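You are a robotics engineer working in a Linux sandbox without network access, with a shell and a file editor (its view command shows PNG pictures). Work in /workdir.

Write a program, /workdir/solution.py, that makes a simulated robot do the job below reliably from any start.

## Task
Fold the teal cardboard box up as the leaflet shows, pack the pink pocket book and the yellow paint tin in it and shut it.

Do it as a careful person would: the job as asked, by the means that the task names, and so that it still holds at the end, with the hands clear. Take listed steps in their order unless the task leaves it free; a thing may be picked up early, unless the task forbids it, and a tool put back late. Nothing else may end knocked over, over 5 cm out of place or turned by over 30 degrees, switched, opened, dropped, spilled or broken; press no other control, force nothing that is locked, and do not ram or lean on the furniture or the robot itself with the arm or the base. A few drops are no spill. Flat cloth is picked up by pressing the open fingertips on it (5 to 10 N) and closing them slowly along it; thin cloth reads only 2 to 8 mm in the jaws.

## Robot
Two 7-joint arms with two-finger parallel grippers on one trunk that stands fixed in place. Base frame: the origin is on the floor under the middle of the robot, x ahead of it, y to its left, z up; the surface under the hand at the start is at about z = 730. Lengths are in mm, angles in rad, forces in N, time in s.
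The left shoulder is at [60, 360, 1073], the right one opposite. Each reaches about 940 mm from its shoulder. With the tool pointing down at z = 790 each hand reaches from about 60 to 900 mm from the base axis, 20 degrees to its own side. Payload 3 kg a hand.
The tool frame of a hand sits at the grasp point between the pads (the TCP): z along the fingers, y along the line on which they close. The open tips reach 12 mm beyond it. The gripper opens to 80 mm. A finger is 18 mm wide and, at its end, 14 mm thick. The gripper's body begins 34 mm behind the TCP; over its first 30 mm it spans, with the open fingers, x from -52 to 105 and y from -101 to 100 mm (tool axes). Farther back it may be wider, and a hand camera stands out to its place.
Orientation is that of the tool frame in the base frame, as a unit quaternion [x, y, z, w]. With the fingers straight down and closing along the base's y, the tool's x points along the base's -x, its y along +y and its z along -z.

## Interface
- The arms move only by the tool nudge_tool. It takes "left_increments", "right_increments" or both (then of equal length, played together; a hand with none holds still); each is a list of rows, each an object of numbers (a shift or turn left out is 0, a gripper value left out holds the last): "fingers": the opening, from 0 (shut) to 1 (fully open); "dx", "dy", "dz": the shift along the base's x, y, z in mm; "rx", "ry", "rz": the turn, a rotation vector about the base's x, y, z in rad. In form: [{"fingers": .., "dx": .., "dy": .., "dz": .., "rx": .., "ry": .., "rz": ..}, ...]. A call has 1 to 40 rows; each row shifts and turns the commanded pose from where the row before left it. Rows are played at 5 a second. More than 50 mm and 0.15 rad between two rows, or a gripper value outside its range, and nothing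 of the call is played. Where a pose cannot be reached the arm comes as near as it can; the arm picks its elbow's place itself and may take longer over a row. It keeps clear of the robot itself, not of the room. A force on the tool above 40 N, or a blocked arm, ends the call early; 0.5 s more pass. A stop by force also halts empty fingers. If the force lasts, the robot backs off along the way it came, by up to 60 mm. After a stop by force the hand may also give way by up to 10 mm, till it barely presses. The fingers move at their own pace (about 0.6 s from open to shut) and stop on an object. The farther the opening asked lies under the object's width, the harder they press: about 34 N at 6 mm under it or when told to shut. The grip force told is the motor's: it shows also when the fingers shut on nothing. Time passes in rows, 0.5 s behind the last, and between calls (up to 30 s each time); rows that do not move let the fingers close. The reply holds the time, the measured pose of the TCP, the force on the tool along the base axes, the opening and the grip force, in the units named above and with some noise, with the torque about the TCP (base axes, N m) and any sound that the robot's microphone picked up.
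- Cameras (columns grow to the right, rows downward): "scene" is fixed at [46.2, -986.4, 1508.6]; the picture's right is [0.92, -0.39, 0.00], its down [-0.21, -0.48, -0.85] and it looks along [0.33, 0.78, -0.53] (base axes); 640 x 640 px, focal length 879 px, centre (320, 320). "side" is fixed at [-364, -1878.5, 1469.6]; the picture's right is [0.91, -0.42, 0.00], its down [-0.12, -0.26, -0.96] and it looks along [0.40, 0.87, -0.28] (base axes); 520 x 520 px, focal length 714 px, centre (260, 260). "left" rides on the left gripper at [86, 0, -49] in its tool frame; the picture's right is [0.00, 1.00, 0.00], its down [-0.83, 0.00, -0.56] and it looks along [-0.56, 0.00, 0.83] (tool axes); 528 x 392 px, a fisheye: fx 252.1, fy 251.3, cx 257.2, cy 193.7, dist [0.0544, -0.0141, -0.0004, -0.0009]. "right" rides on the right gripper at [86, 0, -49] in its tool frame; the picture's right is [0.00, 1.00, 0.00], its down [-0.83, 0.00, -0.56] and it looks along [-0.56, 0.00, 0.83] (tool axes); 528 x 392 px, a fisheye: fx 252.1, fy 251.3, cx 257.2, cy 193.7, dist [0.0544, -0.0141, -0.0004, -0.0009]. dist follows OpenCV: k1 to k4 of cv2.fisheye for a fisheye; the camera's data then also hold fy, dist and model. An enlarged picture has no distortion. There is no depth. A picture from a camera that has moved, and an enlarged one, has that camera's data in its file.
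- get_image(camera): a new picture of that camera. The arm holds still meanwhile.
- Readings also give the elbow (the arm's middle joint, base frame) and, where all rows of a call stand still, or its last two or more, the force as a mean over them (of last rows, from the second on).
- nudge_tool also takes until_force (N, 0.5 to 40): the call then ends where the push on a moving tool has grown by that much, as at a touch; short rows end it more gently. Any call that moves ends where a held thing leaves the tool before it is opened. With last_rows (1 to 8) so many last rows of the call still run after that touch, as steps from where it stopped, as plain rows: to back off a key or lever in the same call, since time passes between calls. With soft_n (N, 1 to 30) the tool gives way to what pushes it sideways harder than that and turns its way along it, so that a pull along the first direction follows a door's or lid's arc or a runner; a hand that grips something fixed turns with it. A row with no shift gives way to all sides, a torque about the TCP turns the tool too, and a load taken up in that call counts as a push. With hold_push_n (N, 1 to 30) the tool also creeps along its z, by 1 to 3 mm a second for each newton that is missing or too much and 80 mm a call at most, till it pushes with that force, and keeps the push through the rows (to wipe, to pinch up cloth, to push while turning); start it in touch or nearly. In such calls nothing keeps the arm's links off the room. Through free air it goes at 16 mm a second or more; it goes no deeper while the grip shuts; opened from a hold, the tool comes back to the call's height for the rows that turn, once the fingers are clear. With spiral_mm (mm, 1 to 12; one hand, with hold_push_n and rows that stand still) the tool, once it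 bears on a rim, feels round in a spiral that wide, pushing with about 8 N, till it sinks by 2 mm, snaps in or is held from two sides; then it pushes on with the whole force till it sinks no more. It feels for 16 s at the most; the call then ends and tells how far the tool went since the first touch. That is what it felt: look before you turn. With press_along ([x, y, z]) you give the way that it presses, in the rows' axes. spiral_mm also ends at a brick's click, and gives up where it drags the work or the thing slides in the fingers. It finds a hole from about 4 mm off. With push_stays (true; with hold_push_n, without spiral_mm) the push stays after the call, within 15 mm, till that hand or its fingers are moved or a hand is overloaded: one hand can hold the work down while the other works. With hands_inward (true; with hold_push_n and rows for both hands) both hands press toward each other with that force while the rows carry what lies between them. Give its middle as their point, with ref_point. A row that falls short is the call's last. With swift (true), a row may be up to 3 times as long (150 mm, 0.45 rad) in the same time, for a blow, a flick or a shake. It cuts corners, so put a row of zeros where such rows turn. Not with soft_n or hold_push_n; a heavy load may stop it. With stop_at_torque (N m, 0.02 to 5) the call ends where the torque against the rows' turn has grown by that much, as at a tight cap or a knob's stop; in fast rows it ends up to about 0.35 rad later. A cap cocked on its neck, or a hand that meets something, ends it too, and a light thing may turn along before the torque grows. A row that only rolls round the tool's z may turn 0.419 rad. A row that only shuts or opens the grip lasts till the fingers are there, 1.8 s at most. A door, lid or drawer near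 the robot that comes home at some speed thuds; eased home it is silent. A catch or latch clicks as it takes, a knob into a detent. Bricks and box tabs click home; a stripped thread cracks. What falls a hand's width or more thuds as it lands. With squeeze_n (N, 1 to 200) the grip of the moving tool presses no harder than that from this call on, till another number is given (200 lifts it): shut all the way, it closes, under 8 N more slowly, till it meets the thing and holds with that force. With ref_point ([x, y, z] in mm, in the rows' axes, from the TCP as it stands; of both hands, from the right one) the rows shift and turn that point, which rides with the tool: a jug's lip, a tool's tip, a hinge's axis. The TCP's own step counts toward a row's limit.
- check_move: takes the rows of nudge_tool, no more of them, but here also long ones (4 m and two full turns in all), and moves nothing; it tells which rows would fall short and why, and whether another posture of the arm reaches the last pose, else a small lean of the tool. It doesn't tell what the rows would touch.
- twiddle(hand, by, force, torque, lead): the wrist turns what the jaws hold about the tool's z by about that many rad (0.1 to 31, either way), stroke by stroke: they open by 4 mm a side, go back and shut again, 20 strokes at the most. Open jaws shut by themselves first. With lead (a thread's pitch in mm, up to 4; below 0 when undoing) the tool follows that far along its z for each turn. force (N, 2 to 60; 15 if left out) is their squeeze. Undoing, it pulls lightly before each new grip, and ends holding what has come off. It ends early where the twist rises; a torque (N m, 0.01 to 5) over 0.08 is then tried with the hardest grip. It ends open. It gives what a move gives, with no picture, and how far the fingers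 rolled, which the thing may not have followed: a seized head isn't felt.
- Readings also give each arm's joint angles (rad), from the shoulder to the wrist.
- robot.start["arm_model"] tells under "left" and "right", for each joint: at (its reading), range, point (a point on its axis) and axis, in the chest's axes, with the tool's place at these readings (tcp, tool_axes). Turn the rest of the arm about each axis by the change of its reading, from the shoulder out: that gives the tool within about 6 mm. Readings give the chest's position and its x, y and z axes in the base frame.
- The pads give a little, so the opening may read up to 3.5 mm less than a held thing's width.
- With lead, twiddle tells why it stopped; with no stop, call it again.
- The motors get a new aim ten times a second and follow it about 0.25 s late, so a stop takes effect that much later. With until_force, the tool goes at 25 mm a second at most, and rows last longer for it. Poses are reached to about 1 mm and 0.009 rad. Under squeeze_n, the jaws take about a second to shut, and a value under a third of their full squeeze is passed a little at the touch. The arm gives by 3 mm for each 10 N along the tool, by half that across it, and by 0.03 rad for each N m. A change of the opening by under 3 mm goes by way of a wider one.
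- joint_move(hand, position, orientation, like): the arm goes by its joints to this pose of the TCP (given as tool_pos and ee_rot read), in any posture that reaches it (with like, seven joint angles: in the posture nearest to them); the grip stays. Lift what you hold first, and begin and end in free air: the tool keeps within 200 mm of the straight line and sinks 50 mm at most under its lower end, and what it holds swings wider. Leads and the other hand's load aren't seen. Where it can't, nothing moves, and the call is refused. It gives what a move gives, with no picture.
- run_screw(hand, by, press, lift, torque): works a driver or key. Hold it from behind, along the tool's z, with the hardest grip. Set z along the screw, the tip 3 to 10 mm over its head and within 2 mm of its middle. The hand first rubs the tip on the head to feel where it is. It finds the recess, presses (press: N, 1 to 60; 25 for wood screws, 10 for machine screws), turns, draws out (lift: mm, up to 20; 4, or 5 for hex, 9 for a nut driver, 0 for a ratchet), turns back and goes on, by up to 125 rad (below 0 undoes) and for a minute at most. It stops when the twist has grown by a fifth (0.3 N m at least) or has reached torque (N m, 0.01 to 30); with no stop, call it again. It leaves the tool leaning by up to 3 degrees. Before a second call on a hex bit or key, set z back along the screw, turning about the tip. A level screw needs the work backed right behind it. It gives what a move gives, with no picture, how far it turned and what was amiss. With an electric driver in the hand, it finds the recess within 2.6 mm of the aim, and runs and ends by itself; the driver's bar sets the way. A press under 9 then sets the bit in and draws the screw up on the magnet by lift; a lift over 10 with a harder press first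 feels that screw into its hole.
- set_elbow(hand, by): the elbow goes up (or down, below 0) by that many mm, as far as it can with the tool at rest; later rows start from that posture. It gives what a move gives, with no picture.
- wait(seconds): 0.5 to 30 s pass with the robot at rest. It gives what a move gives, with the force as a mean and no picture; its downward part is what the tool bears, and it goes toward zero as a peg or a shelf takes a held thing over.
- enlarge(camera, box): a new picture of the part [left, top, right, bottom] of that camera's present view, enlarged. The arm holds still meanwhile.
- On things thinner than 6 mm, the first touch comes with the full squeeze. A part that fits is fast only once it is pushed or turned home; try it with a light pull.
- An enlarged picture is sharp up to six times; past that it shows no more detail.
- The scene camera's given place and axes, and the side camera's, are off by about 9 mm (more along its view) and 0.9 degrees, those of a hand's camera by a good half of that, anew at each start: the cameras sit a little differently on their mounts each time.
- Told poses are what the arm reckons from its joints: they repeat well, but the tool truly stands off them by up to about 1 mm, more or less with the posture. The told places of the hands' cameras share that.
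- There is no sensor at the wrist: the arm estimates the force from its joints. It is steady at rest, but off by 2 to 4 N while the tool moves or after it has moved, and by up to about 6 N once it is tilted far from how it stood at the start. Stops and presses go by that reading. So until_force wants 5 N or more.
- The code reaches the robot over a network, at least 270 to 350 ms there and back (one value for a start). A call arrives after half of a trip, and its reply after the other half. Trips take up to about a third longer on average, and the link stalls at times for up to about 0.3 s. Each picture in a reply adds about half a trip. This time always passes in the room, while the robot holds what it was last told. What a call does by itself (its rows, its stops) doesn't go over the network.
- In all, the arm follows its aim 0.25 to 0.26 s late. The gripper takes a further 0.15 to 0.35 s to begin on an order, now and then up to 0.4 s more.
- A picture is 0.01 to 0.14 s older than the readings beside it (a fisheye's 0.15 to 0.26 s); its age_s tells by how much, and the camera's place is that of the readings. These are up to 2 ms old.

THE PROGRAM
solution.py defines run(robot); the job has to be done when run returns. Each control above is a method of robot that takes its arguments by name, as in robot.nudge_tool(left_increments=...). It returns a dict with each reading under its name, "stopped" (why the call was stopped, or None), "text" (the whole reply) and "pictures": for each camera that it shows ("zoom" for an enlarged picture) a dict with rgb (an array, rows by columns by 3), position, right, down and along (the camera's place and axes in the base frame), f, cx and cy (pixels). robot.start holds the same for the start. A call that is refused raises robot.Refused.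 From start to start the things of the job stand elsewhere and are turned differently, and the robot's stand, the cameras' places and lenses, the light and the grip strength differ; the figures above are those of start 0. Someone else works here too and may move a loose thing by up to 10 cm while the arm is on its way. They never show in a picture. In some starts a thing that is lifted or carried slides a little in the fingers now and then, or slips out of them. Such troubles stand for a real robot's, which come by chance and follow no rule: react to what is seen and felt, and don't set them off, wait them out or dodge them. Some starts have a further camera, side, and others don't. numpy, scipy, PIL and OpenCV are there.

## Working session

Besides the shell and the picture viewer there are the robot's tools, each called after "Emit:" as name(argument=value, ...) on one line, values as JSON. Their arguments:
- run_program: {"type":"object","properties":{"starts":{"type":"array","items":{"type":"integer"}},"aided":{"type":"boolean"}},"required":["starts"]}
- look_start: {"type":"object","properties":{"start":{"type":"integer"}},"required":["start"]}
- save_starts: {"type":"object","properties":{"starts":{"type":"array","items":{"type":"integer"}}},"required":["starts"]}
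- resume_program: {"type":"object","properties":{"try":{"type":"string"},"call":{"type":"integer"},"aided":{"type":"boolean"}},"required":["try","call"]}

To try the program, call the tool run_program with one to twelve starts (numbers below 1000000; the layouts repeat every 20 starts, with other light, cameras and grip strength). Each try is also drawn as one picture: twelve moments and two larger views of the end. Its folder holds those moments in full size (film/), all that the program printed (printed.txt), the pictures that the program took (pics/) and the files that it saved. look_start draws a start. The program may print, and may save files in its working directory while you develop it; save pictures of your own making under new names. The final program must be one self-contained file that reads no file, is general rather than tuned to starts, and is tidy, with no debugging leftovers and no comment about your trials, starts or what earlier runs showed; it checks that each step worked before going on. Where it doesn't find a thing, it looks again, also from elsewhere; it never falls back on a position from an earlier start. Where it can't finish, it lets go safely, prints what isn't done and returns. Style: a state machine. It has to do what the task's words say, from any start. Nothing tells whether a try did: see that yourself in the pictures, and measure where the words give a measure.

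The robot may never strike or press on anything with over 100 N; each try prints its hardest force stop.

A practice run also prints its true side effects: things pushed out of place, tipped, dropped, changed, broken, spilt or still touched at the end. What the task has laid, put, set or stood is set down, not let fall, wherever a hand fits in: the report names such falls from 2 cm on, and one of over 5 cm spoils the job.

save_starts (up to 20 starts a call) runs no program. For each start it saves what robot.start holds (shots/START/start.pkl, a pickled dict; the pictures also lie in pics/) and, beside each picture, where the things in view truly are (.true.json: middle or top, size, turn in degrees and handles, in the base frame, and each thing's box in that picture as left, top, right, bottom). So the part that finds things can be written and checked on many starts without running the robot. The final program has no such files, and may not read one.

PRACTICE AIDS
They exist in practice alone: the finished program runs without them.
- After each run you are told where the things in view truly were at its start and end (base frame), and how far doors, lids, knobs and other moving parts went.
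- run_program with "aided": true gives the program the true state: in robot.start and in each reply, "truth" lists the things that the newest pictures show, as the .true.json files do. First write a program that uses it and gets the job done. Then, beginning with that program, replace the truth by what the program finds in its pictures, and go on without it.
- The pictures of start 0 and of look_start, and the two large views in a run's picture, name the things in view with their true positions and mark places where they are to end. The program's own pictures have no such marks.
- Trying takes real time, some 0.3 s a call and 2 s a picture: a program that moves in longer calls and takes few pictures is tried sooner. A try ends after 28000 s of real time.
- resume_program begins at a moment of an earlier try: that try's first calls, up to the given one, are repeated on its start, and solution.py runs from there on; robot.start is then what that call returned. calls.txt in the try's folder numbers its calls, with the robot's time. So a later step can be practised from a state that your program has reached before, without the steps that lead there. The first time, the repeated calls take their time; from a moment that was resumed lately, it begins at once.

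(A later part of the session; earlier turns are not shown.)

```bash
cd /workdir; ls; ls src runs | head -100; cat src/ylib.py; cat src/s1.py; cat src/e9.py; cat last.sh; cat mont.py
```

```text
kin.py
last.sh
mont.py
pics
runs
shots
solution.py
src
start0
tmp
runs:
002_start12
003_start0
004_start6
005_start6
006_start6
007_start6
008_start6
009_start6
010_start16
011_start16
012_start16
013_start16
014_start16
015_start16
016_start16
017_start16
018_start16
019_start16
020_start16
021_start16
022_start16
023_start16
024_start16
025_start16
026_start16
027_start16
028_start16
029_start16
030_start16
031_start16
032_start16
033_start16
034_start16
035_start16

src:
e1.py
e10.py
e2.py
e3.py
e4.py
e5.py
e6.py
e7.py
e8.py
e9.py
s1.py
xlib.py
ylib.py
import numpy as np, pickle, time, re
from scipy.spatial.transform import Rotation as Rot
from PIL import Image
LOG=open('log.txt','w');TRACE=open('trace.pkl','wb')
def log(*a):
    print(*a,file=LOG,flush=True)
np.set_printoptions(precision=1,suppress=True,linewidth=200)
def V(*a): return np.array(a,float)
def unit(v): v=np.array(v,float); return v/np.linalg.norm(v)
def rot(axis,deg): return Rot.from_rotvec(unit(axis)*np.radians(deg)).as_matrix()
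def cs(d): return np.cos(np.radians(d))
def sn(d): return np.sin(np.radians(d))
X,Y,Z=np.eye(3)
TIP=12.2
def aim(cam,lx=0,ly=0):
    """fingers down, camera toward azimuth cam; body leaning lx deg toward +x and ly deg toward +y (roll first, then pitch about the closing line)"""
    x=V(cs(cam),sn(cam),0);z=-Z;y=np.cross(z,x)
    l=V(lx,ly,0)
    return rot(np.cross(Z,y),l@y)@rot(np.cross(Z,x),l@x)@np.stack([x,y,z],1)
def pad(R,w,side):
    """lowest corner of the pad on that side (work-frame direction)"""
    return V(-8.3*np.clip(R[2,0]*20,-1,1),np.sign(R[:,1]@side)*w/2,TIP)
def low(R):
    return V(-8.3*np.clip(R[2,0]*20,-1,1),0,TIP)
def P(at,R,w=None,ref=None):
    ref=low(R) if ref is None else V(*ref)
    return (V(*at)-R@ref,R,w)
class Rig:
    """hands are 'f' (front wall's side) and 'b' (lid's side); poses in the box frame"""
    def __init__(s,robot):
        s.robot=robot;s.r=robot.start;s.T={};s.n=0;s.t0=time.time()
        s.note(s.r);s.locate()
        s.cmd={};s.sync()
        s.cams=dict(robot.start.get('pictures') or {})
    def locate(s):
        b=s.T['box'];c=V(*b['centre']);yaw=b['yaw']
        M={'left side':(-81.5,0),'right side':(81.5,0),'front wall':(0,-76.6),'back wall':(0,76.7)}
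        if abs(s.T.get('back wall',{}).get('now',9))<1: 
            M['lid']=(0,124.6)
            if abs(s.T.get('lid',{}).get('now',9))<1: M['lid flap']=(0,267.6)
        if abs(s.T.get('front wall',{}).get('now',9))<1: M['wall top']=(0,-124.6);M['inner wall']=(0,-131.3)
        a=[0j]+[complex(*M[k]) for k in M if k in s.fresh];q=[complex(*c[:2])]+[complex(*s.T[k]['pivot'][:2]) for k in M if k in s.fresh]
        a=np.array(a);q=np.array(q)
        e=np.sum((q-q.mean())*np.conj(a-a.mean()))+3000*np.exp(1j*np.radians(yaw));e/=abs(e);o=q.mean()-e*a.mean()
        yaw=np.degrees(np.angle(e))
        s.c=V(o.real,o.imag,730);s.flip=abs(yaw)>90
        s.R=rot(Z,yaw)@np.diag([-1 if s.flip else 1,1,1]);s.M=np.diag([1,-1 if s.flip else 1,1])
        s.H={'f':'left','b':'right'} if s.flip else {'f':'right','b':'left'}
    def base(s,h): h=s.H[h];return V(*s.r[h+'_tool_pos']),Rot.from_quat(s.r[h+'_ee_rot']).as_matrix()
    def inbox(s,p,R): return s.R.T@(p-s.c),s.R.T@R@s.M
    def meas(s,h): return s.inbox(*s.base(h))
    def at(s,h): return s.inbox(*s.cmd[h])
    def point(s,h,ref): p,R=s.meas(h);return p+R@V(*ref)
    def sync(s,*hs):
        for h in hs or 'fb': s.cmd[h]=s.base(h)
    def force(s,h): return s.R.T@V(*s.r[s.H[h]+'_force'])
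    def width(s,h): return s.r[s.H[h]+'_width']
    def a(s,n): return s.T[n]['now']
    def note(s,r):
        s.r={**s.r,**r}
        s.fresh=set()
        for t in r.get('truth',[]):
            n=t['name'].replace('teal cardboard box','').strip() or 'box'
            s.T[n]=t;s.fresh.add(n)
    def call(s,name,**k):
        r=getattr(s.robot,name)(**k);s.n+=1;s.note(r)
        pickle.dump((name,k,{a:b for a,b in r.items() if a!='pictures'}),TRACE);TRACE.flush()
        return r
    def angles(s):
        o=[]
        for n in sorted(s.fresh):
            t=s.T[n]
            if 'now' in t and abs(t['now'])>0.5: o.append('%s=%.0f'%(''.join(w[0] for w in n.split()),t['now']))
        b=s.T['box']
        return 'box %s y%.0f t%.0f '%(np.round(s.R.T@(V(*b['centre'])-s.c)).astype(int),b['yaw'],b['tilt'])+' '.join(o)
    def show(s,tag,hands='fb'):
        o='%d %s:'%(s.n,tag)
        for h in hands:
            o+=' %s e%s F%s w%.1f'%(h,s.meas(h)[0]-s.at(h)[0],np.round(s.force(h)).astype(int),s.width(h))
        ex=[l for l in s.r['text'].split('\n') if not l.startswith(('left_','right_','left joints','right joints','clock','chest','head','stops so','hardest','taken'))]
        log(o,'|',s.angles(),*ex)
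    def play(s,paths,**kw):
        n=max(len(p) for p in paths.values());i=0;tries=0
        while i<n:
            args={};aims={}
            for h,Q in paths.items():
                Q=list(Q)+[Q[-1]]*(n-len(Q));rows=[];aims[h]=[]
                p0,R0=s.cmd[h]
                for p,R,w in Q[i:i+40]:
                    p=s.c+s.R@p;R=s.R@R@s.M
                    d=p-p0;rv=Rot.from_matrix(R@R0.T).as_rotvec()
                    d*=min(1,49.9/(np.linalg.norm(d)+1e-9));rv*=min(1,.149/(np.linalg.norm(rv)+1e-9))
                    row=dict(zip(('dx','dy','dz','rx','ry','rz'),map(float,[*d,*rv])))
                    if w is not None: row['fingers']=float(np.clip(w/80,0,1))
                    rows.append(row);p0,R0=p0+d,Rot.from_rotvec(rv).as_matrix()@R0
                args[s.H[h]+'_increments']=rows;s.cmd[h]=(p0,R0)
            r=s.call('nudge_tool',**args,**kw)
            m=re.search(r'\(row (\d+):.*short by',r['text'])
            if m and tries<3:
                tries+=1;s.show('SHORT');s.sync();i+=int(m[1])-1;continue
            if r['stopped'] or m:
                s.show('STOP');s.sync()
                if 'until_force' not in kw: raise SystemExit
                break
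            i+=40
        return r
    def line(s,a,b,w=None,step=40,turn=.13):
        rv=Rot.from_matrix(b[1]@a[1].T).as_rotvec()
        n=max(1,int(np.ceil(max(np.linalg.norm(b[0]-a[0])/step,np.linalg.norm(rv)/turn))))
        return [(a[0]+(b[0]-a[0])*k/n,Rot.from_rotvec(rv*k/n).as_matrix()@a[1],w) for k in range(1,n+1)]
    def go(s,f=None,b=None,step=40,turn=.13,**opts):
        paths={}
        for h,W in(('f',f),('b',b)):
            if W is None: continue
            a=s.at(h);Q=[]
            if isinstance(W,tuple): W=[W]
            st=step
            for wp in W:
                if np.isscalar(wp): st=wp;continue
                Q+=s.line(a,wp,wp[2],st,turn);a=wp
            paths[h]=Q
        return s.play(paths,**opts)
    def up(s,h,d=(0,0,60),w=None):
        p,R=s.at(h);return (p+V(*d),R,w)
    def wait(s,t): s.call('wait',seconds=t)
    def snap(s,tag,cam='scene',at=(0,0,20),half=150):
        if at is None: p=s.call('get_image',camera=s.H.get(cam,cam))['pictures'][s.H.get(cam,cam)]
        else:
            if cam not in s.cams: s.cams[cam]=s.call('get_image',camera=cam)['pictures'][cam]
            c=s.cams[cam];d=s.c+s.R@V(*at)-c['position'];z=d@c['along']
            u=d@c['right']/z*c['f']+c['cx'];v=d@c['down']/z*c['f']+c['cy'];k=half*c['f']/z
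            W=c['rgb'].shape[1]
            u=np.clip(u,k,W-k);v=np.clip(v,k,W-k)
            p=s.call('enlarge',camera=cam,box=[int(u-k),int(v-k),int(u+k),int(v+k)])['pictures']['zoom']
        Image.fromarray(p['rgb']).save('s%03d_%s.png'%(s.n,tag))
        return p
SG={'f':-1,'b':1};OT={'f':'b','b':'f'}
SH=6
def outer(R,d): return pad(R,27+SH,d)
def pick_side(g,h,edge=129.5,L=48,yc=0,top=54):
    s=SG[h];o=OT[h]
    RH=aim(-90*s,0,-12*s);H=lambda z:P((-30*s,yc-24*s,z),RH,60)
    R=aim(90*s,-8*s,12*s);ref=outer(R,-s*X);y=yc+24*s;F=lambda x,z:P((x*s,y,z),R,SH,ref)
    g.go(**{o:[H(35),12,H(10),3,H(0),1.2,H(-4.5)],h:[F(edge+6,35),12,F(edge+6,7),3,F(edge+6,-4),F(edge+6,-4),F(edge+6,-4),2,F(edge-4,-4)]});g.show('edge')
    e,_,z0=g.point(h,ref);e*=s;log('edge',e,z0);z0=max(z0,-1)
    pre=4.5;hx=e-L
    def arc(a): return F(hx+(L-pre)*cs(a)+1.5*sn(a),z0+(L-pre)*sn(a))
    g.go(**{h:[arc(a) for a in np.arange(-3,top,4)]});g.show('picked')
    g.go(**{h:[arc(a) for a in(45,37,29)]+[F(hx+L+2,z0+20),F(hx+L+4,35)],o:[H(-4.5)]*5+[H(0),H(10),H(35)]});g.show('rest')
def squeeze(g,hx=81.5,L=48,yc=0,tops=(140,145,150),hold=10):
    def at(h,a,out=0,up=0):
        s=SG[h];R=aim(90*s,0,12*s);ov=9
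        if a<87: p=(hx+L*cs(a)+1.5*sn(a),1.5+L*sn(a)-1.5*cs(a)-ov)
        else: p=(hx+(L-ov)*cs(a)+1.5*sn(a),1.5+(L-ov)*sn(a)-1.5*cs(a))
        return P((s*(p[0]+out),yc+24*s,max(2.5,p[1])+up),R,SH,outer(R,-s*X))
    g.go(**{h:[at(h,0,5,30),12,at(h,0,5),3]+[at(h,a) for a in range(10,50,5)] for h in 'fb'});g.show('45')
    g.go(**{h:[at(h,a) for a in range(50,91,8)] for h in 'fb'});g.show('90')
    g.go(**{h:[at(h,a) for a in range(98,131,8)] for h in 'fb'});g.show('130')
    for a in tops:
        g.go(**{h:at(h,a) for h in 'fb'});g.show(str(a))
    g.wait(hold);g.show('held')
    g.go(**{h:[at(h,a) for a in range(tops[-1]-10,69,-10)]+[at(h,70,0,50)] for h in 'fb'});g.show('end')

def drag(g,dx,dy,dyaw):
    W={}
    for h,y in(('f',-20),('b',200)):
        R=aim(90*SG[h]);n=int(max(np.hypot(dx,dy)/8,abs(dyaw)/2.5))+1
        def at(t,z): 
            Q=rot(Z,dyaw*t);return P(Q@V(0,y,z)+t*V(dx,dy,0),Q@R,SH)
        W[h]=[at(0,40),12,at(0,10),3,at(0,4),1.5,at(0,0),at(0,0),40]+[at(k/n,0) for k in range(1,n+1)]+[at(1,0),at(1,8),at(1,40)]
    g.go(**{h:W[h][0] for h in W});g.go(**{h:W[h][1:] for h in W});g.show('dragged')
def run(robot):
    g=Rig(robot)
    g.go(f=P((-100,-60,50),aim(-90,0,-12),SH),b=P((20,90,50),aim(90,0,12),60))
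    for h in 'fb':
        g.locate();pick_side(g,h)
    g.locate();squeeze(g,tops=(140,146,152,158))
    g.snap('end')
#!/bin/bash
# shows the log of the newest run and builds a montage of its snaps
cd /workdir; D=$(ls -d runs/* | tail -1); echo $D; cut -c1-${W:-230} $D/log.txt | tr -s ' '
ls $D/s[0-9]*.png >/dev/null 2>&1 && python3 mont.py tmp/a.png ${1:-3} ${2:-450} 0 $D/s[0-9]*.png
import sys
from PIL import Image, ImageDraw
def mont(files,out,cols=3,w=None,rot=0):
    ims=[Image.open(f).convert('RGB') for f in files]
    if rot: ims=[i.rotate(rot,expand=True) for i in ims]
    if w: ims=[i.resize((w,int(i.height*w/i.width)),Image.LANCZOS) for i in ims]
    W=max(i.width for i in ims);H=max(i.height for i in ims)
    rows=(len(ims)+cols-1)//cols
    M=Image.new('RGB',(W*cols,H*rows))
    for k,i in enumerate(ims):
        ImageDraw.Draw(i).text((3,3),files[k].split('/')[-1][:-4],fill=(255,255,0))
        M.paste(i,(W*(k%cols),H*(k//cols)))
    M.save(out)
if __name__=='__main__':
    mont(sys.argv[5:],sys.argv[1],int(sys.argv[2]),int(sys.argv[3]) or None,int(sys.argv[4]))
```

View /workdir/start0/pics/000_scene.png

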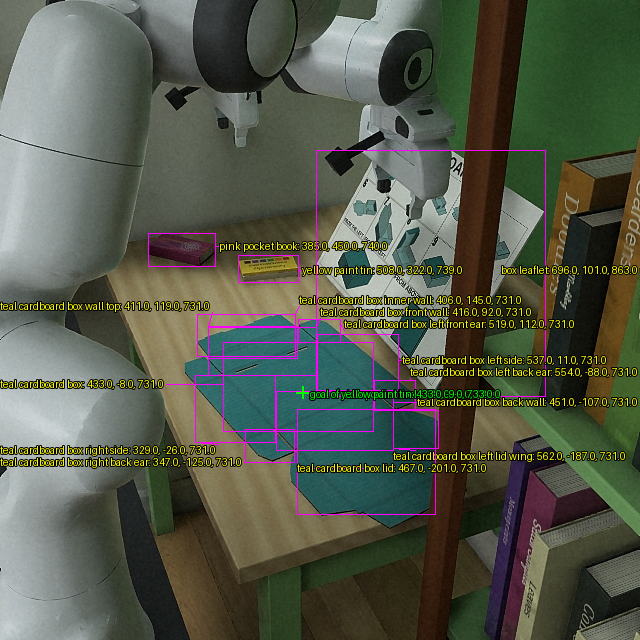

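```bash
cd /workdir; ls tmp pics runs/003_start0 runs/003_start0/pics runs/002_start12; W=260 ./last.sh; cat shots/16/pics/000_scene.true.json | head -c 3500
```

```text
pics:

runs/002_start12:
calls.txt
film
film.png
pics
printed.txt
sc.png
solution.py

runs/003_start0:
calls.txt
film
film.png
out.pkl
pics
printed.txt
solution.py

runs/003_start0/pics:
000_left.json
000_left.png
000_right.json
000_right.png
000_scene.json
000_scene.png
000_side.json
000_side.png
002_right.json
002_right.png
003_zoom.json
003_zoom.png
004_zoom.json
004_zoom.png
005_zoom.json
005_zoom.png
006_zoom.json
006_zoom.png
007_zoom.json
007_zoom.png
009_zoom.json
009_zoom.png
011_right.json
011_right.png
012_zoom.json
012_zoom.png
013_zoom.json
013_zoom.png
015_zoom.json
015_zoom.png
016_zoom.json
016_zoom.png
017_zoom.json
017_zoom.png
018_zoom.json
018_zoom.png
019_zoom.json
019_zoom.png

tmp:
a.png
b.png
geo.py
m0.png
m12.png
m18.png
m6.png
rect.png
rect.py
rect0.png
sil.py
summ.py
top.py
runs/035_start16
2 edge: f e[-5.2 -0.3 3.9] F[-15 -1 18] w2.4 b e[ 0.8 -0.3 7.8] F[-2 4 14] w59.5 | box [0 0 1] y5 t0 
edge 130.8597573630242 -0.20069807556731156
3 picked: f e[ 0.2 -0. 0.2] F[-1 1 1] w6.0 b e[ 2.6 -1. 7.6] F[ 2 3 12] w59.5 | box [ 2 -1 1] y5 t0 
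4 rest: f e[ 0.5 -1. 0.2] F[0 1 1] w6.0 b e[0.5 0.6 0.3] F[ 2 1 -1] w59.8 | box [1 0 1] y5 t0 
5 edge: f e[ 0.6 -0. 7.3] F[-5 -3 20] w59.5 b e[4.6 0.5 4.4] F[9 2 6] w5.0 | box [0 0 1] y5 t0 
edge 130.2100588942962 0.26183527568313814
6 picked: f e[0.4 0.2 7.3] F[-6 -3 20] w59.5 b e[3.1 1.1 2.1] F[8 2 2] w5.3 | box [0 0 1] y6 t0 rs=50
7 rest: f e[-0.1 -0.6 0.3] F[0 0 1] w59.8 b e[0.1 0.2 0.4] F[ 1 1 -1] w6.7 | box [0 0 1] y6 t0 rs=22
8 45: f e[0.9 0. 0.5] F[0 1 0] w6.7 b e[ 0.2 -0.4 -0.1] F[2 1 0] w6.7 | box [-7 1 2] y5 t0 rs=22
9 90: f e[ 0.4 -0.3 1.3] F[0 0 0] w6.7 b e[0.3 0.1 0.1] F[1 3 0] w6.7 | box [-7 1 2] y5 t0 rs=22
10 130: f e[ 0.7 -0.5 0.9] F[0 1 1] w6.7 b e[ 0.2 -0.1 0.4] F[2 1 1] w6.7 | box [-7 1 2] y5 t0 rs=22
11 140: f e[ 1.1 -0.7 0.7] F[-1 0 1] w6.7 b e[ 0.3 0.3 -0.2] F[2 1 0] w6.7 | box [-7 1 2] y5 t0 rs=22
12 146: f e[ 0.6 -0.5 0.7] F[-1 0 1] w6.7 b e[-0. 0.1 0.2] F[ 0 3 -1] w6.7 | box [-7 1 2] y5 t0 rs=22
13 152: f e[ 0.7 -0.5 1.1] F[ 1 -1 2] w6.7 b e[-0. -0.1 0.5] F[ 1 1 -2] w6.7 | box [-7 1 2] y5 t0 rs=22
14 158: f e[0.1 0. 1.4] F[-1 1 1] w6.7 b e[-0.3 -0.3 0.5] F[ 3 1 -1] w6.7 | box [-7 1 2] y5 t0 rs=22
15 held: f e[ 0.1 -0.2 1.4] F[0 0 2] w6.7 b e[-0.4 -0.3 0.2] F[ 1 2 -1] w6.7 | box [-7 1 2] y5 t0 rs=22
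16 end: f e[ 0.2 -0.5 1.2] F[ 0 0 -1] w6.7 b e[-0.3 0.4 -0.6] F[1 1 1] w6.7 | box [-7 1 2] y5 t0 rs=22
{"time_s": 0.0, "things": [{"name": "teal cardboard box", "centre": [464.0, -48.0, 731.0], "size": [163.0, 153.0, 3.0], "yaw": 3.0, "tilt": 0, "foot_top_z": [730.0, 733.0], "box": [234, 373, 349, 454]}, {"name": "pink pocket book", "centre": [451.0, 388.0, 740.0], "size": [110.0, 54.0, 21.0], "yaw": 88.0, "tilt": 0, "foot_top_z": [730.0, 751.0], "box": [202, 256, 238, 297]}, {"name": "teal cardboard box inside", "top": [464.0, -47.0, 733.0], "size": [136.0, 116.0], "yaw": 3.0}, {"name": "yellow paint tin", "centre": [569.0, 335.0, 739.0], "size": [100.0, 48.0, 19.0], "yaw": -33.0, "tilt": 0, "foot_top_z": [730.0, 749.0], "box": [254, 266, 300, 291]}, {"name": "teal cardboard box right front ear", "centre": [574.0, -145.0, 731.0], "handles": [[571.0, -168.0, 731.0]], "moves": "turns", "axis": [-1.0, -0.05, 0.0], "pivot": [574.0, -116.0, 731.0], "now": -0.0, "shut_open": [90.0, 0.0], "box": [350, 418, 381, 449]}, {"name": "teal cardboard box front wall", "centre": [469.0, -149.0, 731.0], "moves": "turns", "axis": [-1.0, -0.05, 0.0], "pivot": [468.0, -125.0, 731.0], "now": -0.0, "shut_open": [90.0, 0.0], "box": [264, 427, 361, 475]}, {"name": "teal cardboard box wall top", "centre": [470.0, -176.0, 731.0], "moves": "turns", "axis": [-1.0, -0.05, 0.0], "pivot": [470.0, -173.0, 731.0], "now": -0.0, "shut_open": [90.0, 0.0], "box": [276, 446, 360, 476]}, {"name": "teal cardboard box inner wall", "centre": [472.0, -203.0, 731.0], "handles": [[473.0, -219.0, 731.0]], "moves": "turns", "axis": [-1.0, -0.05, 0.0], "pivot": [471.0, -179.0, 731.0], "now": 0.0, "shut_open": [90.0, 0.0], "box": [277, 448, 371, 495]}, {"name": "teal cardboard box right side", "centre": [569.0, -43.0,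 731.0], "moves": "turns", "axis": [0.05, -1.0, 0.0], "pivot": [545.0, -44.0, 731.0], "now": -0.0, "shut_open": [90.0, 0.0], "box": [316, 367, 372, 426]}, {"name": "teal cardboard box left front ear", "centre": [364.0, -156.0, 731.0], "handles": [[375.0, -178.0, 731.0]], "moves": "turns", "axis": [-1.0, -0.05, 0.0], "pivot": [361.0, -127.0, 731.0], "now": -0.0, "shut_open": [90.0, 0.0], "box": [238, 453, 274, 484]}, {"name": "teal cardboard box left side", "centre": [358.0, -54.0, 731.0], "moves": "turns", "axis": [-0.05, 1.0, 0.0], "pivot": [382.0, -52.0, 731.0], "now": -0.0, "shut_open": [90.0, 0.0], "box": [211, 398, 263, 462]}, {"name": "teal cardboard box right back ear", "centre": [564.0, 57.0, 731.0], "handles": [[559.0, 78.0, 731.0]], "moves": "turns", "axis": [1.0, 0.05, 0.0], "pivot": [566.0, 30.0, 731.0], "now": 0.0, "shut_open": [90.0, 0.0], "box": [306, 352, 338, 374]}, {"name": "teal cardboard box back wall", "centre": [459.0, 52.0, 731.0], "moves": "turns", "axis": [1.0, 0.05, 0.0], "pivot": [460.0, 28.0, 731.0], "now": -0.0, "shut_open": [90.0, 0.0], "box": [226, 358, 315, 397]}, {"name": "teal cardboard box lid flap", "centre": [449.0, 239.0, 731.0], "handles": [[448.0, 251.0, 731.0]], "moves": "turns", "axis": [1.0, 0.05, 0.0], "pivot": [450.0, 219.0, 731.0], "now": 0.0, "shut_open": [90.0, 0.0], "box": [207, 307, 274, 334]}, {"name": "box leaflet", "centre": [810.0, -33.0, 863.0], "size": [420.0, 193.0, 265.0], "yaw": -80.0, "tilt": 0, "foot_top_z": [730.0, 995.0], "box": [381, 190, 550, 393]}, {"name": "teal cardboard box lid", "centre": [454.0, 148.0, 731.0], "moves": "turns", "axis": [1.0, 0.05, 0.0], "pivot": [457.0, 76.0, 731.0], "now": 0.0, "shut_open": [90.0, 0.0], "box": [205, 316, 303, 380]}]}
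```

```bash
cd /workdir; python3 mont.py tmp/a.png 4 400 0 runs/003_start0/pics/01[2-9]_zoom.png runs/003_start0/pics/009_zoom.png
```

```text
(no output)
```

View /workdir/tmp/a.png

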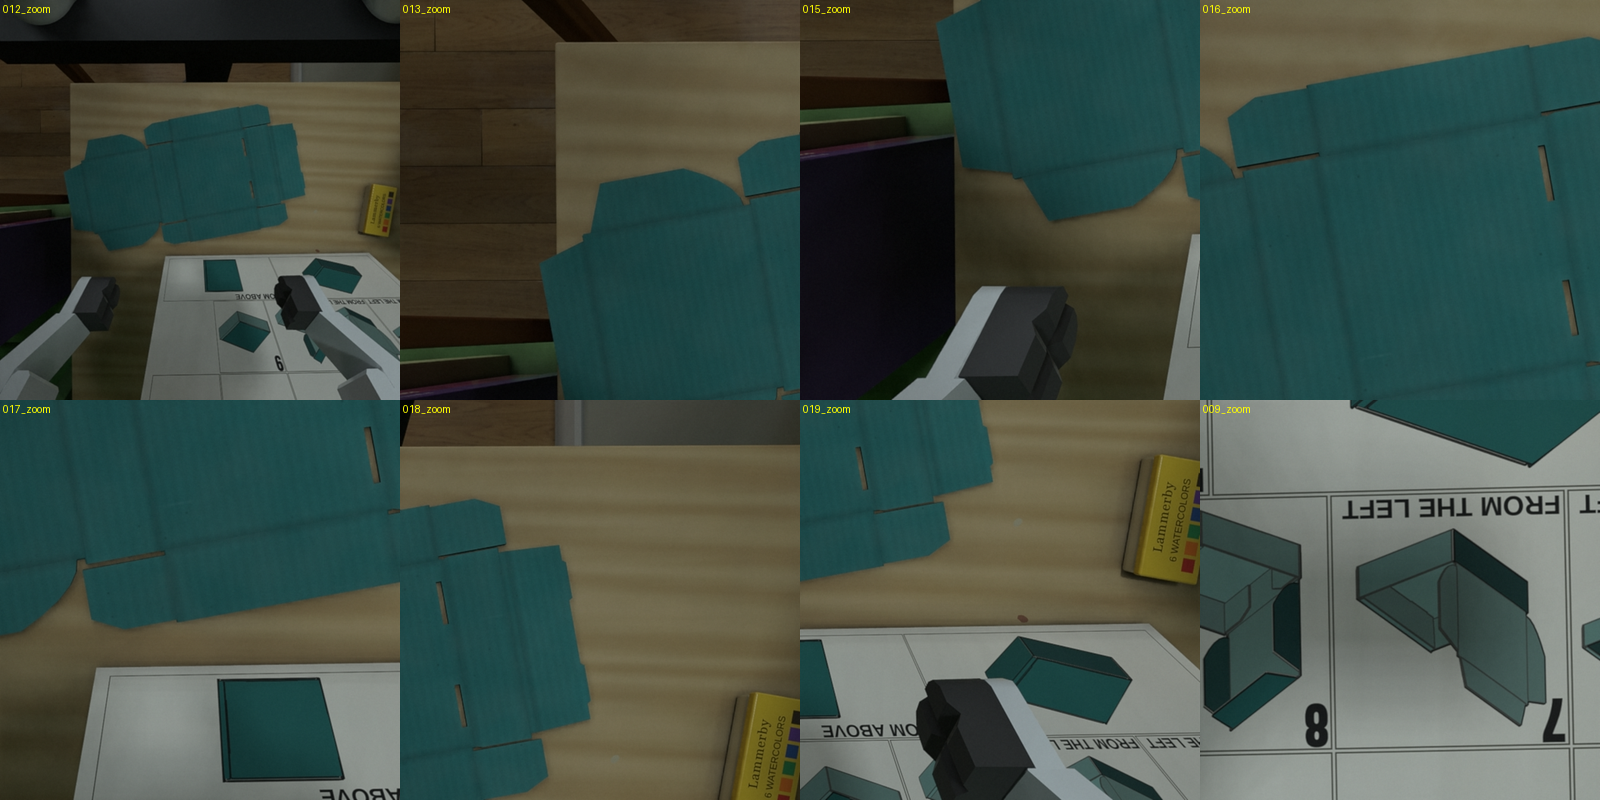

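```bash
cd /workdir; python3 mont.py tmp/a.png 3 500 180 runs/003_start0/pics/00[3-9]_zoom.png
```

```text
(no output)
```

View /workdir/tmp/a.png

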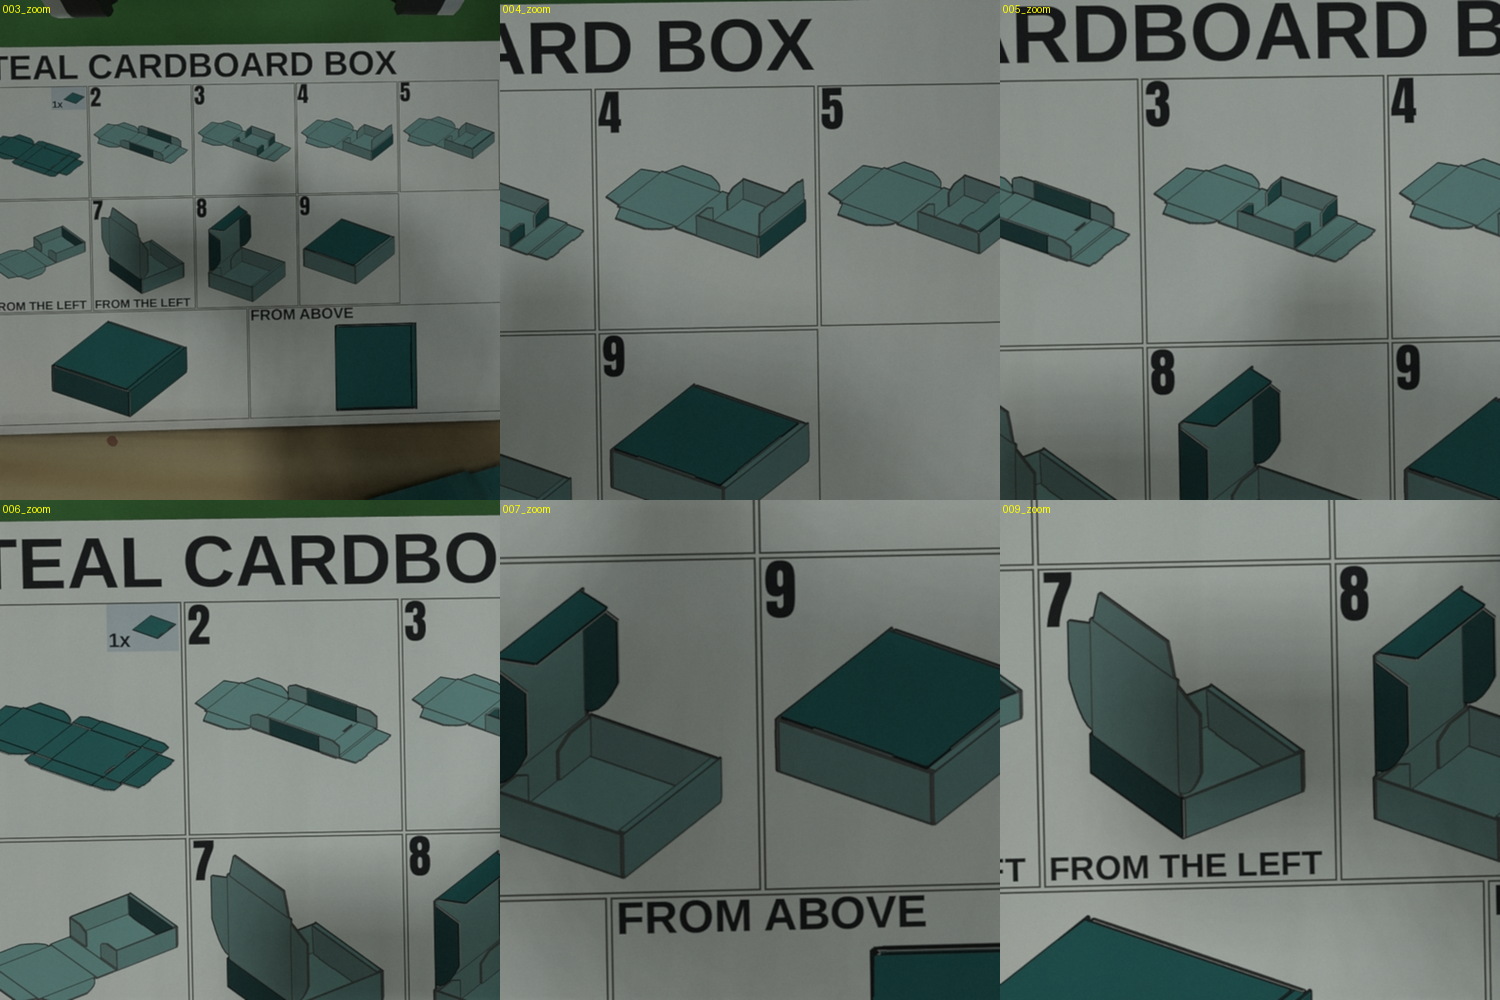

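```bash
cd /workdir; cat kin.py; cat src/e10.py; for d in runs/03[0-5]*; do echo $d; cut -c1-200 $d/log.txt | tr -s ' ' | head -14; done
```

```text
import numpy as np,pickle
from scipy.spatial.transform import Rotation as Rot
np.set_printoptions(precision=2,suppress=True,linewidth=200)
A=[0,0,0,82.5,-82.5,0,88];D=[333,0,316,0,384,0,0];AL=np.array([0,-1,1,1,-1,1,1])*np.pi/2
LO=np.array([-2.862,-1.728,-2.862,.105,-2.862,-.576,-3.648]);HI=np.array([2.862,1.728,2.862,3.037,2.862,3.124,2.077])
def std(h,q):
    s=1 if h=='right' else -1
    return np.array([s*q[0],q[1],s*q[2],-q[3],s*q[4],np.pi-q[5],s*q[6]])
def frames(h,q):
    T=np.eye(4);T[:3,3]=(60,-360 if h=='right' else 360,740);out=[]
    for a,d,al,t in zip(A,D,AL,std(h,q)):
        ca,sa,c,s=np.cos(al),np.sin(al),np.cos(t),np.sin(t)
        T=T@np.array([[c,-s,0,a],[s*ca,c*ca,-sa,-d*sa],[s*sa,c*sa,ca,d*ca],[0,0,0,1]]);out.append(T)
    out.append(T@np.array([[-1,0,0,0],[0,-1,0,0],[0,0,1,207],[0,0,0,1.]]))
    return out
def ik(h,q,p,R,it=30,W=np.ones(7)):
    q=np.array(q,float);s=1 if h=='right' else -1;sg=np.array([s,1,s,-1,s,-1,s])
    for _ in range(it):
        F=frames(h,q);T=F[-1]
        e=np.r_[(p-T[:3,3])/1000,Rot.from_matrix(R@T[:3,:3].T).as_rotvec()]
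        if np.abs(e).max()<1e-4:break
        J=np.array([np.r_[np.cross(f[:3,2],T[:3,3]-f[:3,3])/1000,f[:3,2]] for f in F[:7]]).T*sg*W
        q=np.clip(q+W*(J.T@np.linalg.solve(J@J.T+1e-5*np.eye(6),e)),LO,HI)
    return q,np.abs(e).max()
def load(d):
    out=[];f=open(d+'/trace.pkl','rb')
    while True:
        try: out.append(pickle.load(f))
        except EOFError: return out
def run(robot):
    g=Rig(robot)
    def trial(tag,R,w,ref,path,step=4):
        F=lambda x,y,z:P((x,y-20,z),R,w,ref)
        o=[]
        x0,y0=path[0]
        pressed=False
        for x,y in path[1:]:
            for k in range(3):
                try:
                    if not pressed: g.go(f=[40,F(x0,y0,12),4,F(x0,y0,4),1.5,F(x0,y0,0)]);pressed=True
                    g.go(f=F(x,y,0),step=step);x0,y0=x,y;o.append('ok');break
                except SystemExit:
                    p=g.point('f',ref);x0,y0=p[0],p[1]+20;pressed=False;o.append('X')
        g.go(f=[10,F(x0,y0,15)])
        log('==',tag,o,g.angles())
    path=[(40,0),(60,0),(60,30),(30,30),(30,0),(40,0)]
    R=aim(-70,8,-15);trial('corner out',R,20,pad(R,47,X),[(0,0),(40,0)])
    trial('corner',R,20,pad(R,47,X),path)
    R=aim(-90,0,-20);trial('pitched open',R,60,low(R),path)
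    R=aim(-90,0,-12);trial('pitched12 open',R,60,low(R),path)
    R=aim(-90);trial('vertical open',R,20,low(R),path)
    trial('vertical closed',R,0,low(R),path)
runs/030_start16
2 edge: f e[-2.3 -0.3 -0.1] F[-5 -1 2] w0.0 b e[ 1.8 -0.8 7.7] F[-1 4 15] w60.0 | box [ 1 -1 1] y3 t0 
edge 127.88636574510195 -4.094815865070684
3 STOP: f e[-19.7 -0.5 -34.3] F[1 0 1] w0.0 b e[ 2.4 -0. 8.1] F[1 1 0] w60.0 | box [4 0 1] y3 t0 stopped in row 1 (left hand): the force on the tool passed its limit at 40 N (the readings are from
runs/031_start16
2 STOP: f e[-22.1 -0. -36.8] F[0 1 0] w5.8 b e[-30.4 0.6 -36.6] F[3 2 2] w0.0 | box [2 0 2] y3 t0 stopped in row 11 (right hand): the force on the tool passed its limit at 40 N (the readings are 
runs/032_start16
1 down: f e[0.5 0.2 3. ] F[-2 -3 9] w0.0 | box [0 0 1] y3 t0 
2 1: f e[0.2 0.7 3. ] F[-3 -1 9] w0.0 | box [0 0 1] y3 t0 
3 2: f e[-0.3 0.8 2.9] F[-3 0 9] w0.0 | box [0 0 1] y3 t0 
4 3: f e[-0.7 0.5 3.1] F[-3 1 8] w0.0 | box [1 0 1] y3 t0 
5 4: f e[-0.4 0.6 2.9] F[-5 1 11] w0.0 | box [2 0 1] y3 t0 
6 5: f e[-0.2 0.7 3.1] F[-4 1 10] w0.0 | box [3 0 1] y3 t0 
7 6: f e[-1.1 0.7 3.1] F[-5 0 11] w0.0 | box [3 0 1] y3 t0 
8 8: f e[-0.7 0.5 3. ] F[-4 0 12] w0.0 | box [5 0 1] y3 t0 
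9 10: f e[0.3 0.3 3.1] F[-5 1 10] w0.0 | box [7 0 1] y3 t0 
10 14: f e[-0.2 0.9 3.1] F[-5 1 9] w0.0 | box [10 1 1] y3 t0 
11 STOP: f e[-1.8 -0. 3.3] F[-2 -1 1] w7.7 b e[0. 0.2 0.1] F[0 2 0] w0.0 | box [11 1 1] y3 t0 stopped in row 1 (right hand): the force on the tool passed its limit at 40 N (the readings are fro
runs/033_start16
== corner out ['ok'] box [31 -1 1] y5 t0 
== corner ['ok', 'ok', 'ok', 'ok', 'ok'] box [31 0 1] y5 t0 
== pitched open ['ok', 'ok', 'ok', 'ok', 'ok'] box [31 2 1] y4 t0 
== pitched12 open ['ok', 'ok', 'ok', 'ok', 'ok'] box [33 3 1] y4 t0 
== vertical open ['ok', 'ok', 'ok', 'ok', 'ok'] box [25 0 1] y3 t0 
== vertical closed ['ok', 'ok', 'ok', 'ok', 'ok'] box [18 2 2] y2 t0 
runs/034_start16
2 STOP: f e[-7.7 -0.2 6.1] F[-1 1 3] w13.9 b e[ 0.9 -0.4 8.4] F[2 2 1] w59.5 | box [5 1 2] y6 t0 ls=1 stopped in row 16 (right hand): the force on the tool passed its limit at 40 N (the readings a
runs/035_start16
2 edge: f e[-5.2 -0.3 3.9] F[-15 -1 18] w2.4 b e[ 0.8 -0.3 7.8] F[-2 4 14] w59.5 | box [0 0 1] y5 t0 
edge 130.8597573630242 -0.20069807556731156
3 picked: f e[ 0.2 -0. 0.2] F[-1 1 1] w6.0 b e[ 2.6 -1. 7.6] F[ 2 3 12] w59.5 | box [ 2 -1 1] y5 t0 
4 rest: f e[ 0.5 -1. 0.2] F[0 1 1] w6.0 b e[0.5 0.6 0.3] F[ 2 1 -1] w59.8 | box [1 0 1] y5 t0 
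5 edge: f e[ 0.6 -0. 7.3] F[-5 -3 20] w59.5 b e[4.6 0.5 4.4] F[9 2 6] w5.0 | box [0 0 1] y5 t0 
edge 130.2100588942962 0.26183527568313814
6 picked: f e[0.4 0.2 7.3] F[-6 -3 20] w59.5 b e[3.1 1.1 2.1] F[8 2 2] w5.3 | box [0 0 1] y6 t0 rs=50
7 rest: f e[-0.1 -0.6 0.3] F[0 0 1] w59.8 b e[0.1 0.2 0.4] F[ 1 1 -1] w6.7 | box [0 0 1] y6 t0 rs=22
8 45: f e[0.9 0. 0.5] F[0 1 0] w6.7 b e[ 0.2 -0.4 -0.1] F[2 1 0] w6.7 | box [-7 1 2] y5 t0 rs=22
9 90: f e[ 0.4 -0.3 1.3] F[0 0 0] w6.7 b e[0.3 0.1 0.1] F[1 3 0] w6.7 | box [-7 1 2] y5 t0 rs=22
10 130: f e[ 0.7 -0.5 0.9] F[0 1 1] w6.7 b e[ 0.2 -0.1 0.4] F[2 1 1] w6.7 | box [-7 1 2] y5 t0 rs=22
11 140: f e[ 1.1 -0.7 0.7] F[-1 0 1] w6.7 b e[ 0.3 0.3 -0.2] F[2 1 0] w6.7 | box [-7 1 2] y5 t0 rs=22
12 146: f e[ 0.6 -0.5 0.7] F[-1 0 1] w6.7 b e[-0. 0.1 0.2] F[ 0 3 -1] w6.7 | box [-7 1 2] y5 t0 rs=22
13 152: f e[ 0.7 -0.5 1.1] F[ 1 -1 2] w6.7 b e[-0. -0.1 0.5] F[ 1 1 -2] w6.7 | box [-7 1 2] y5 t0 rs=22
```

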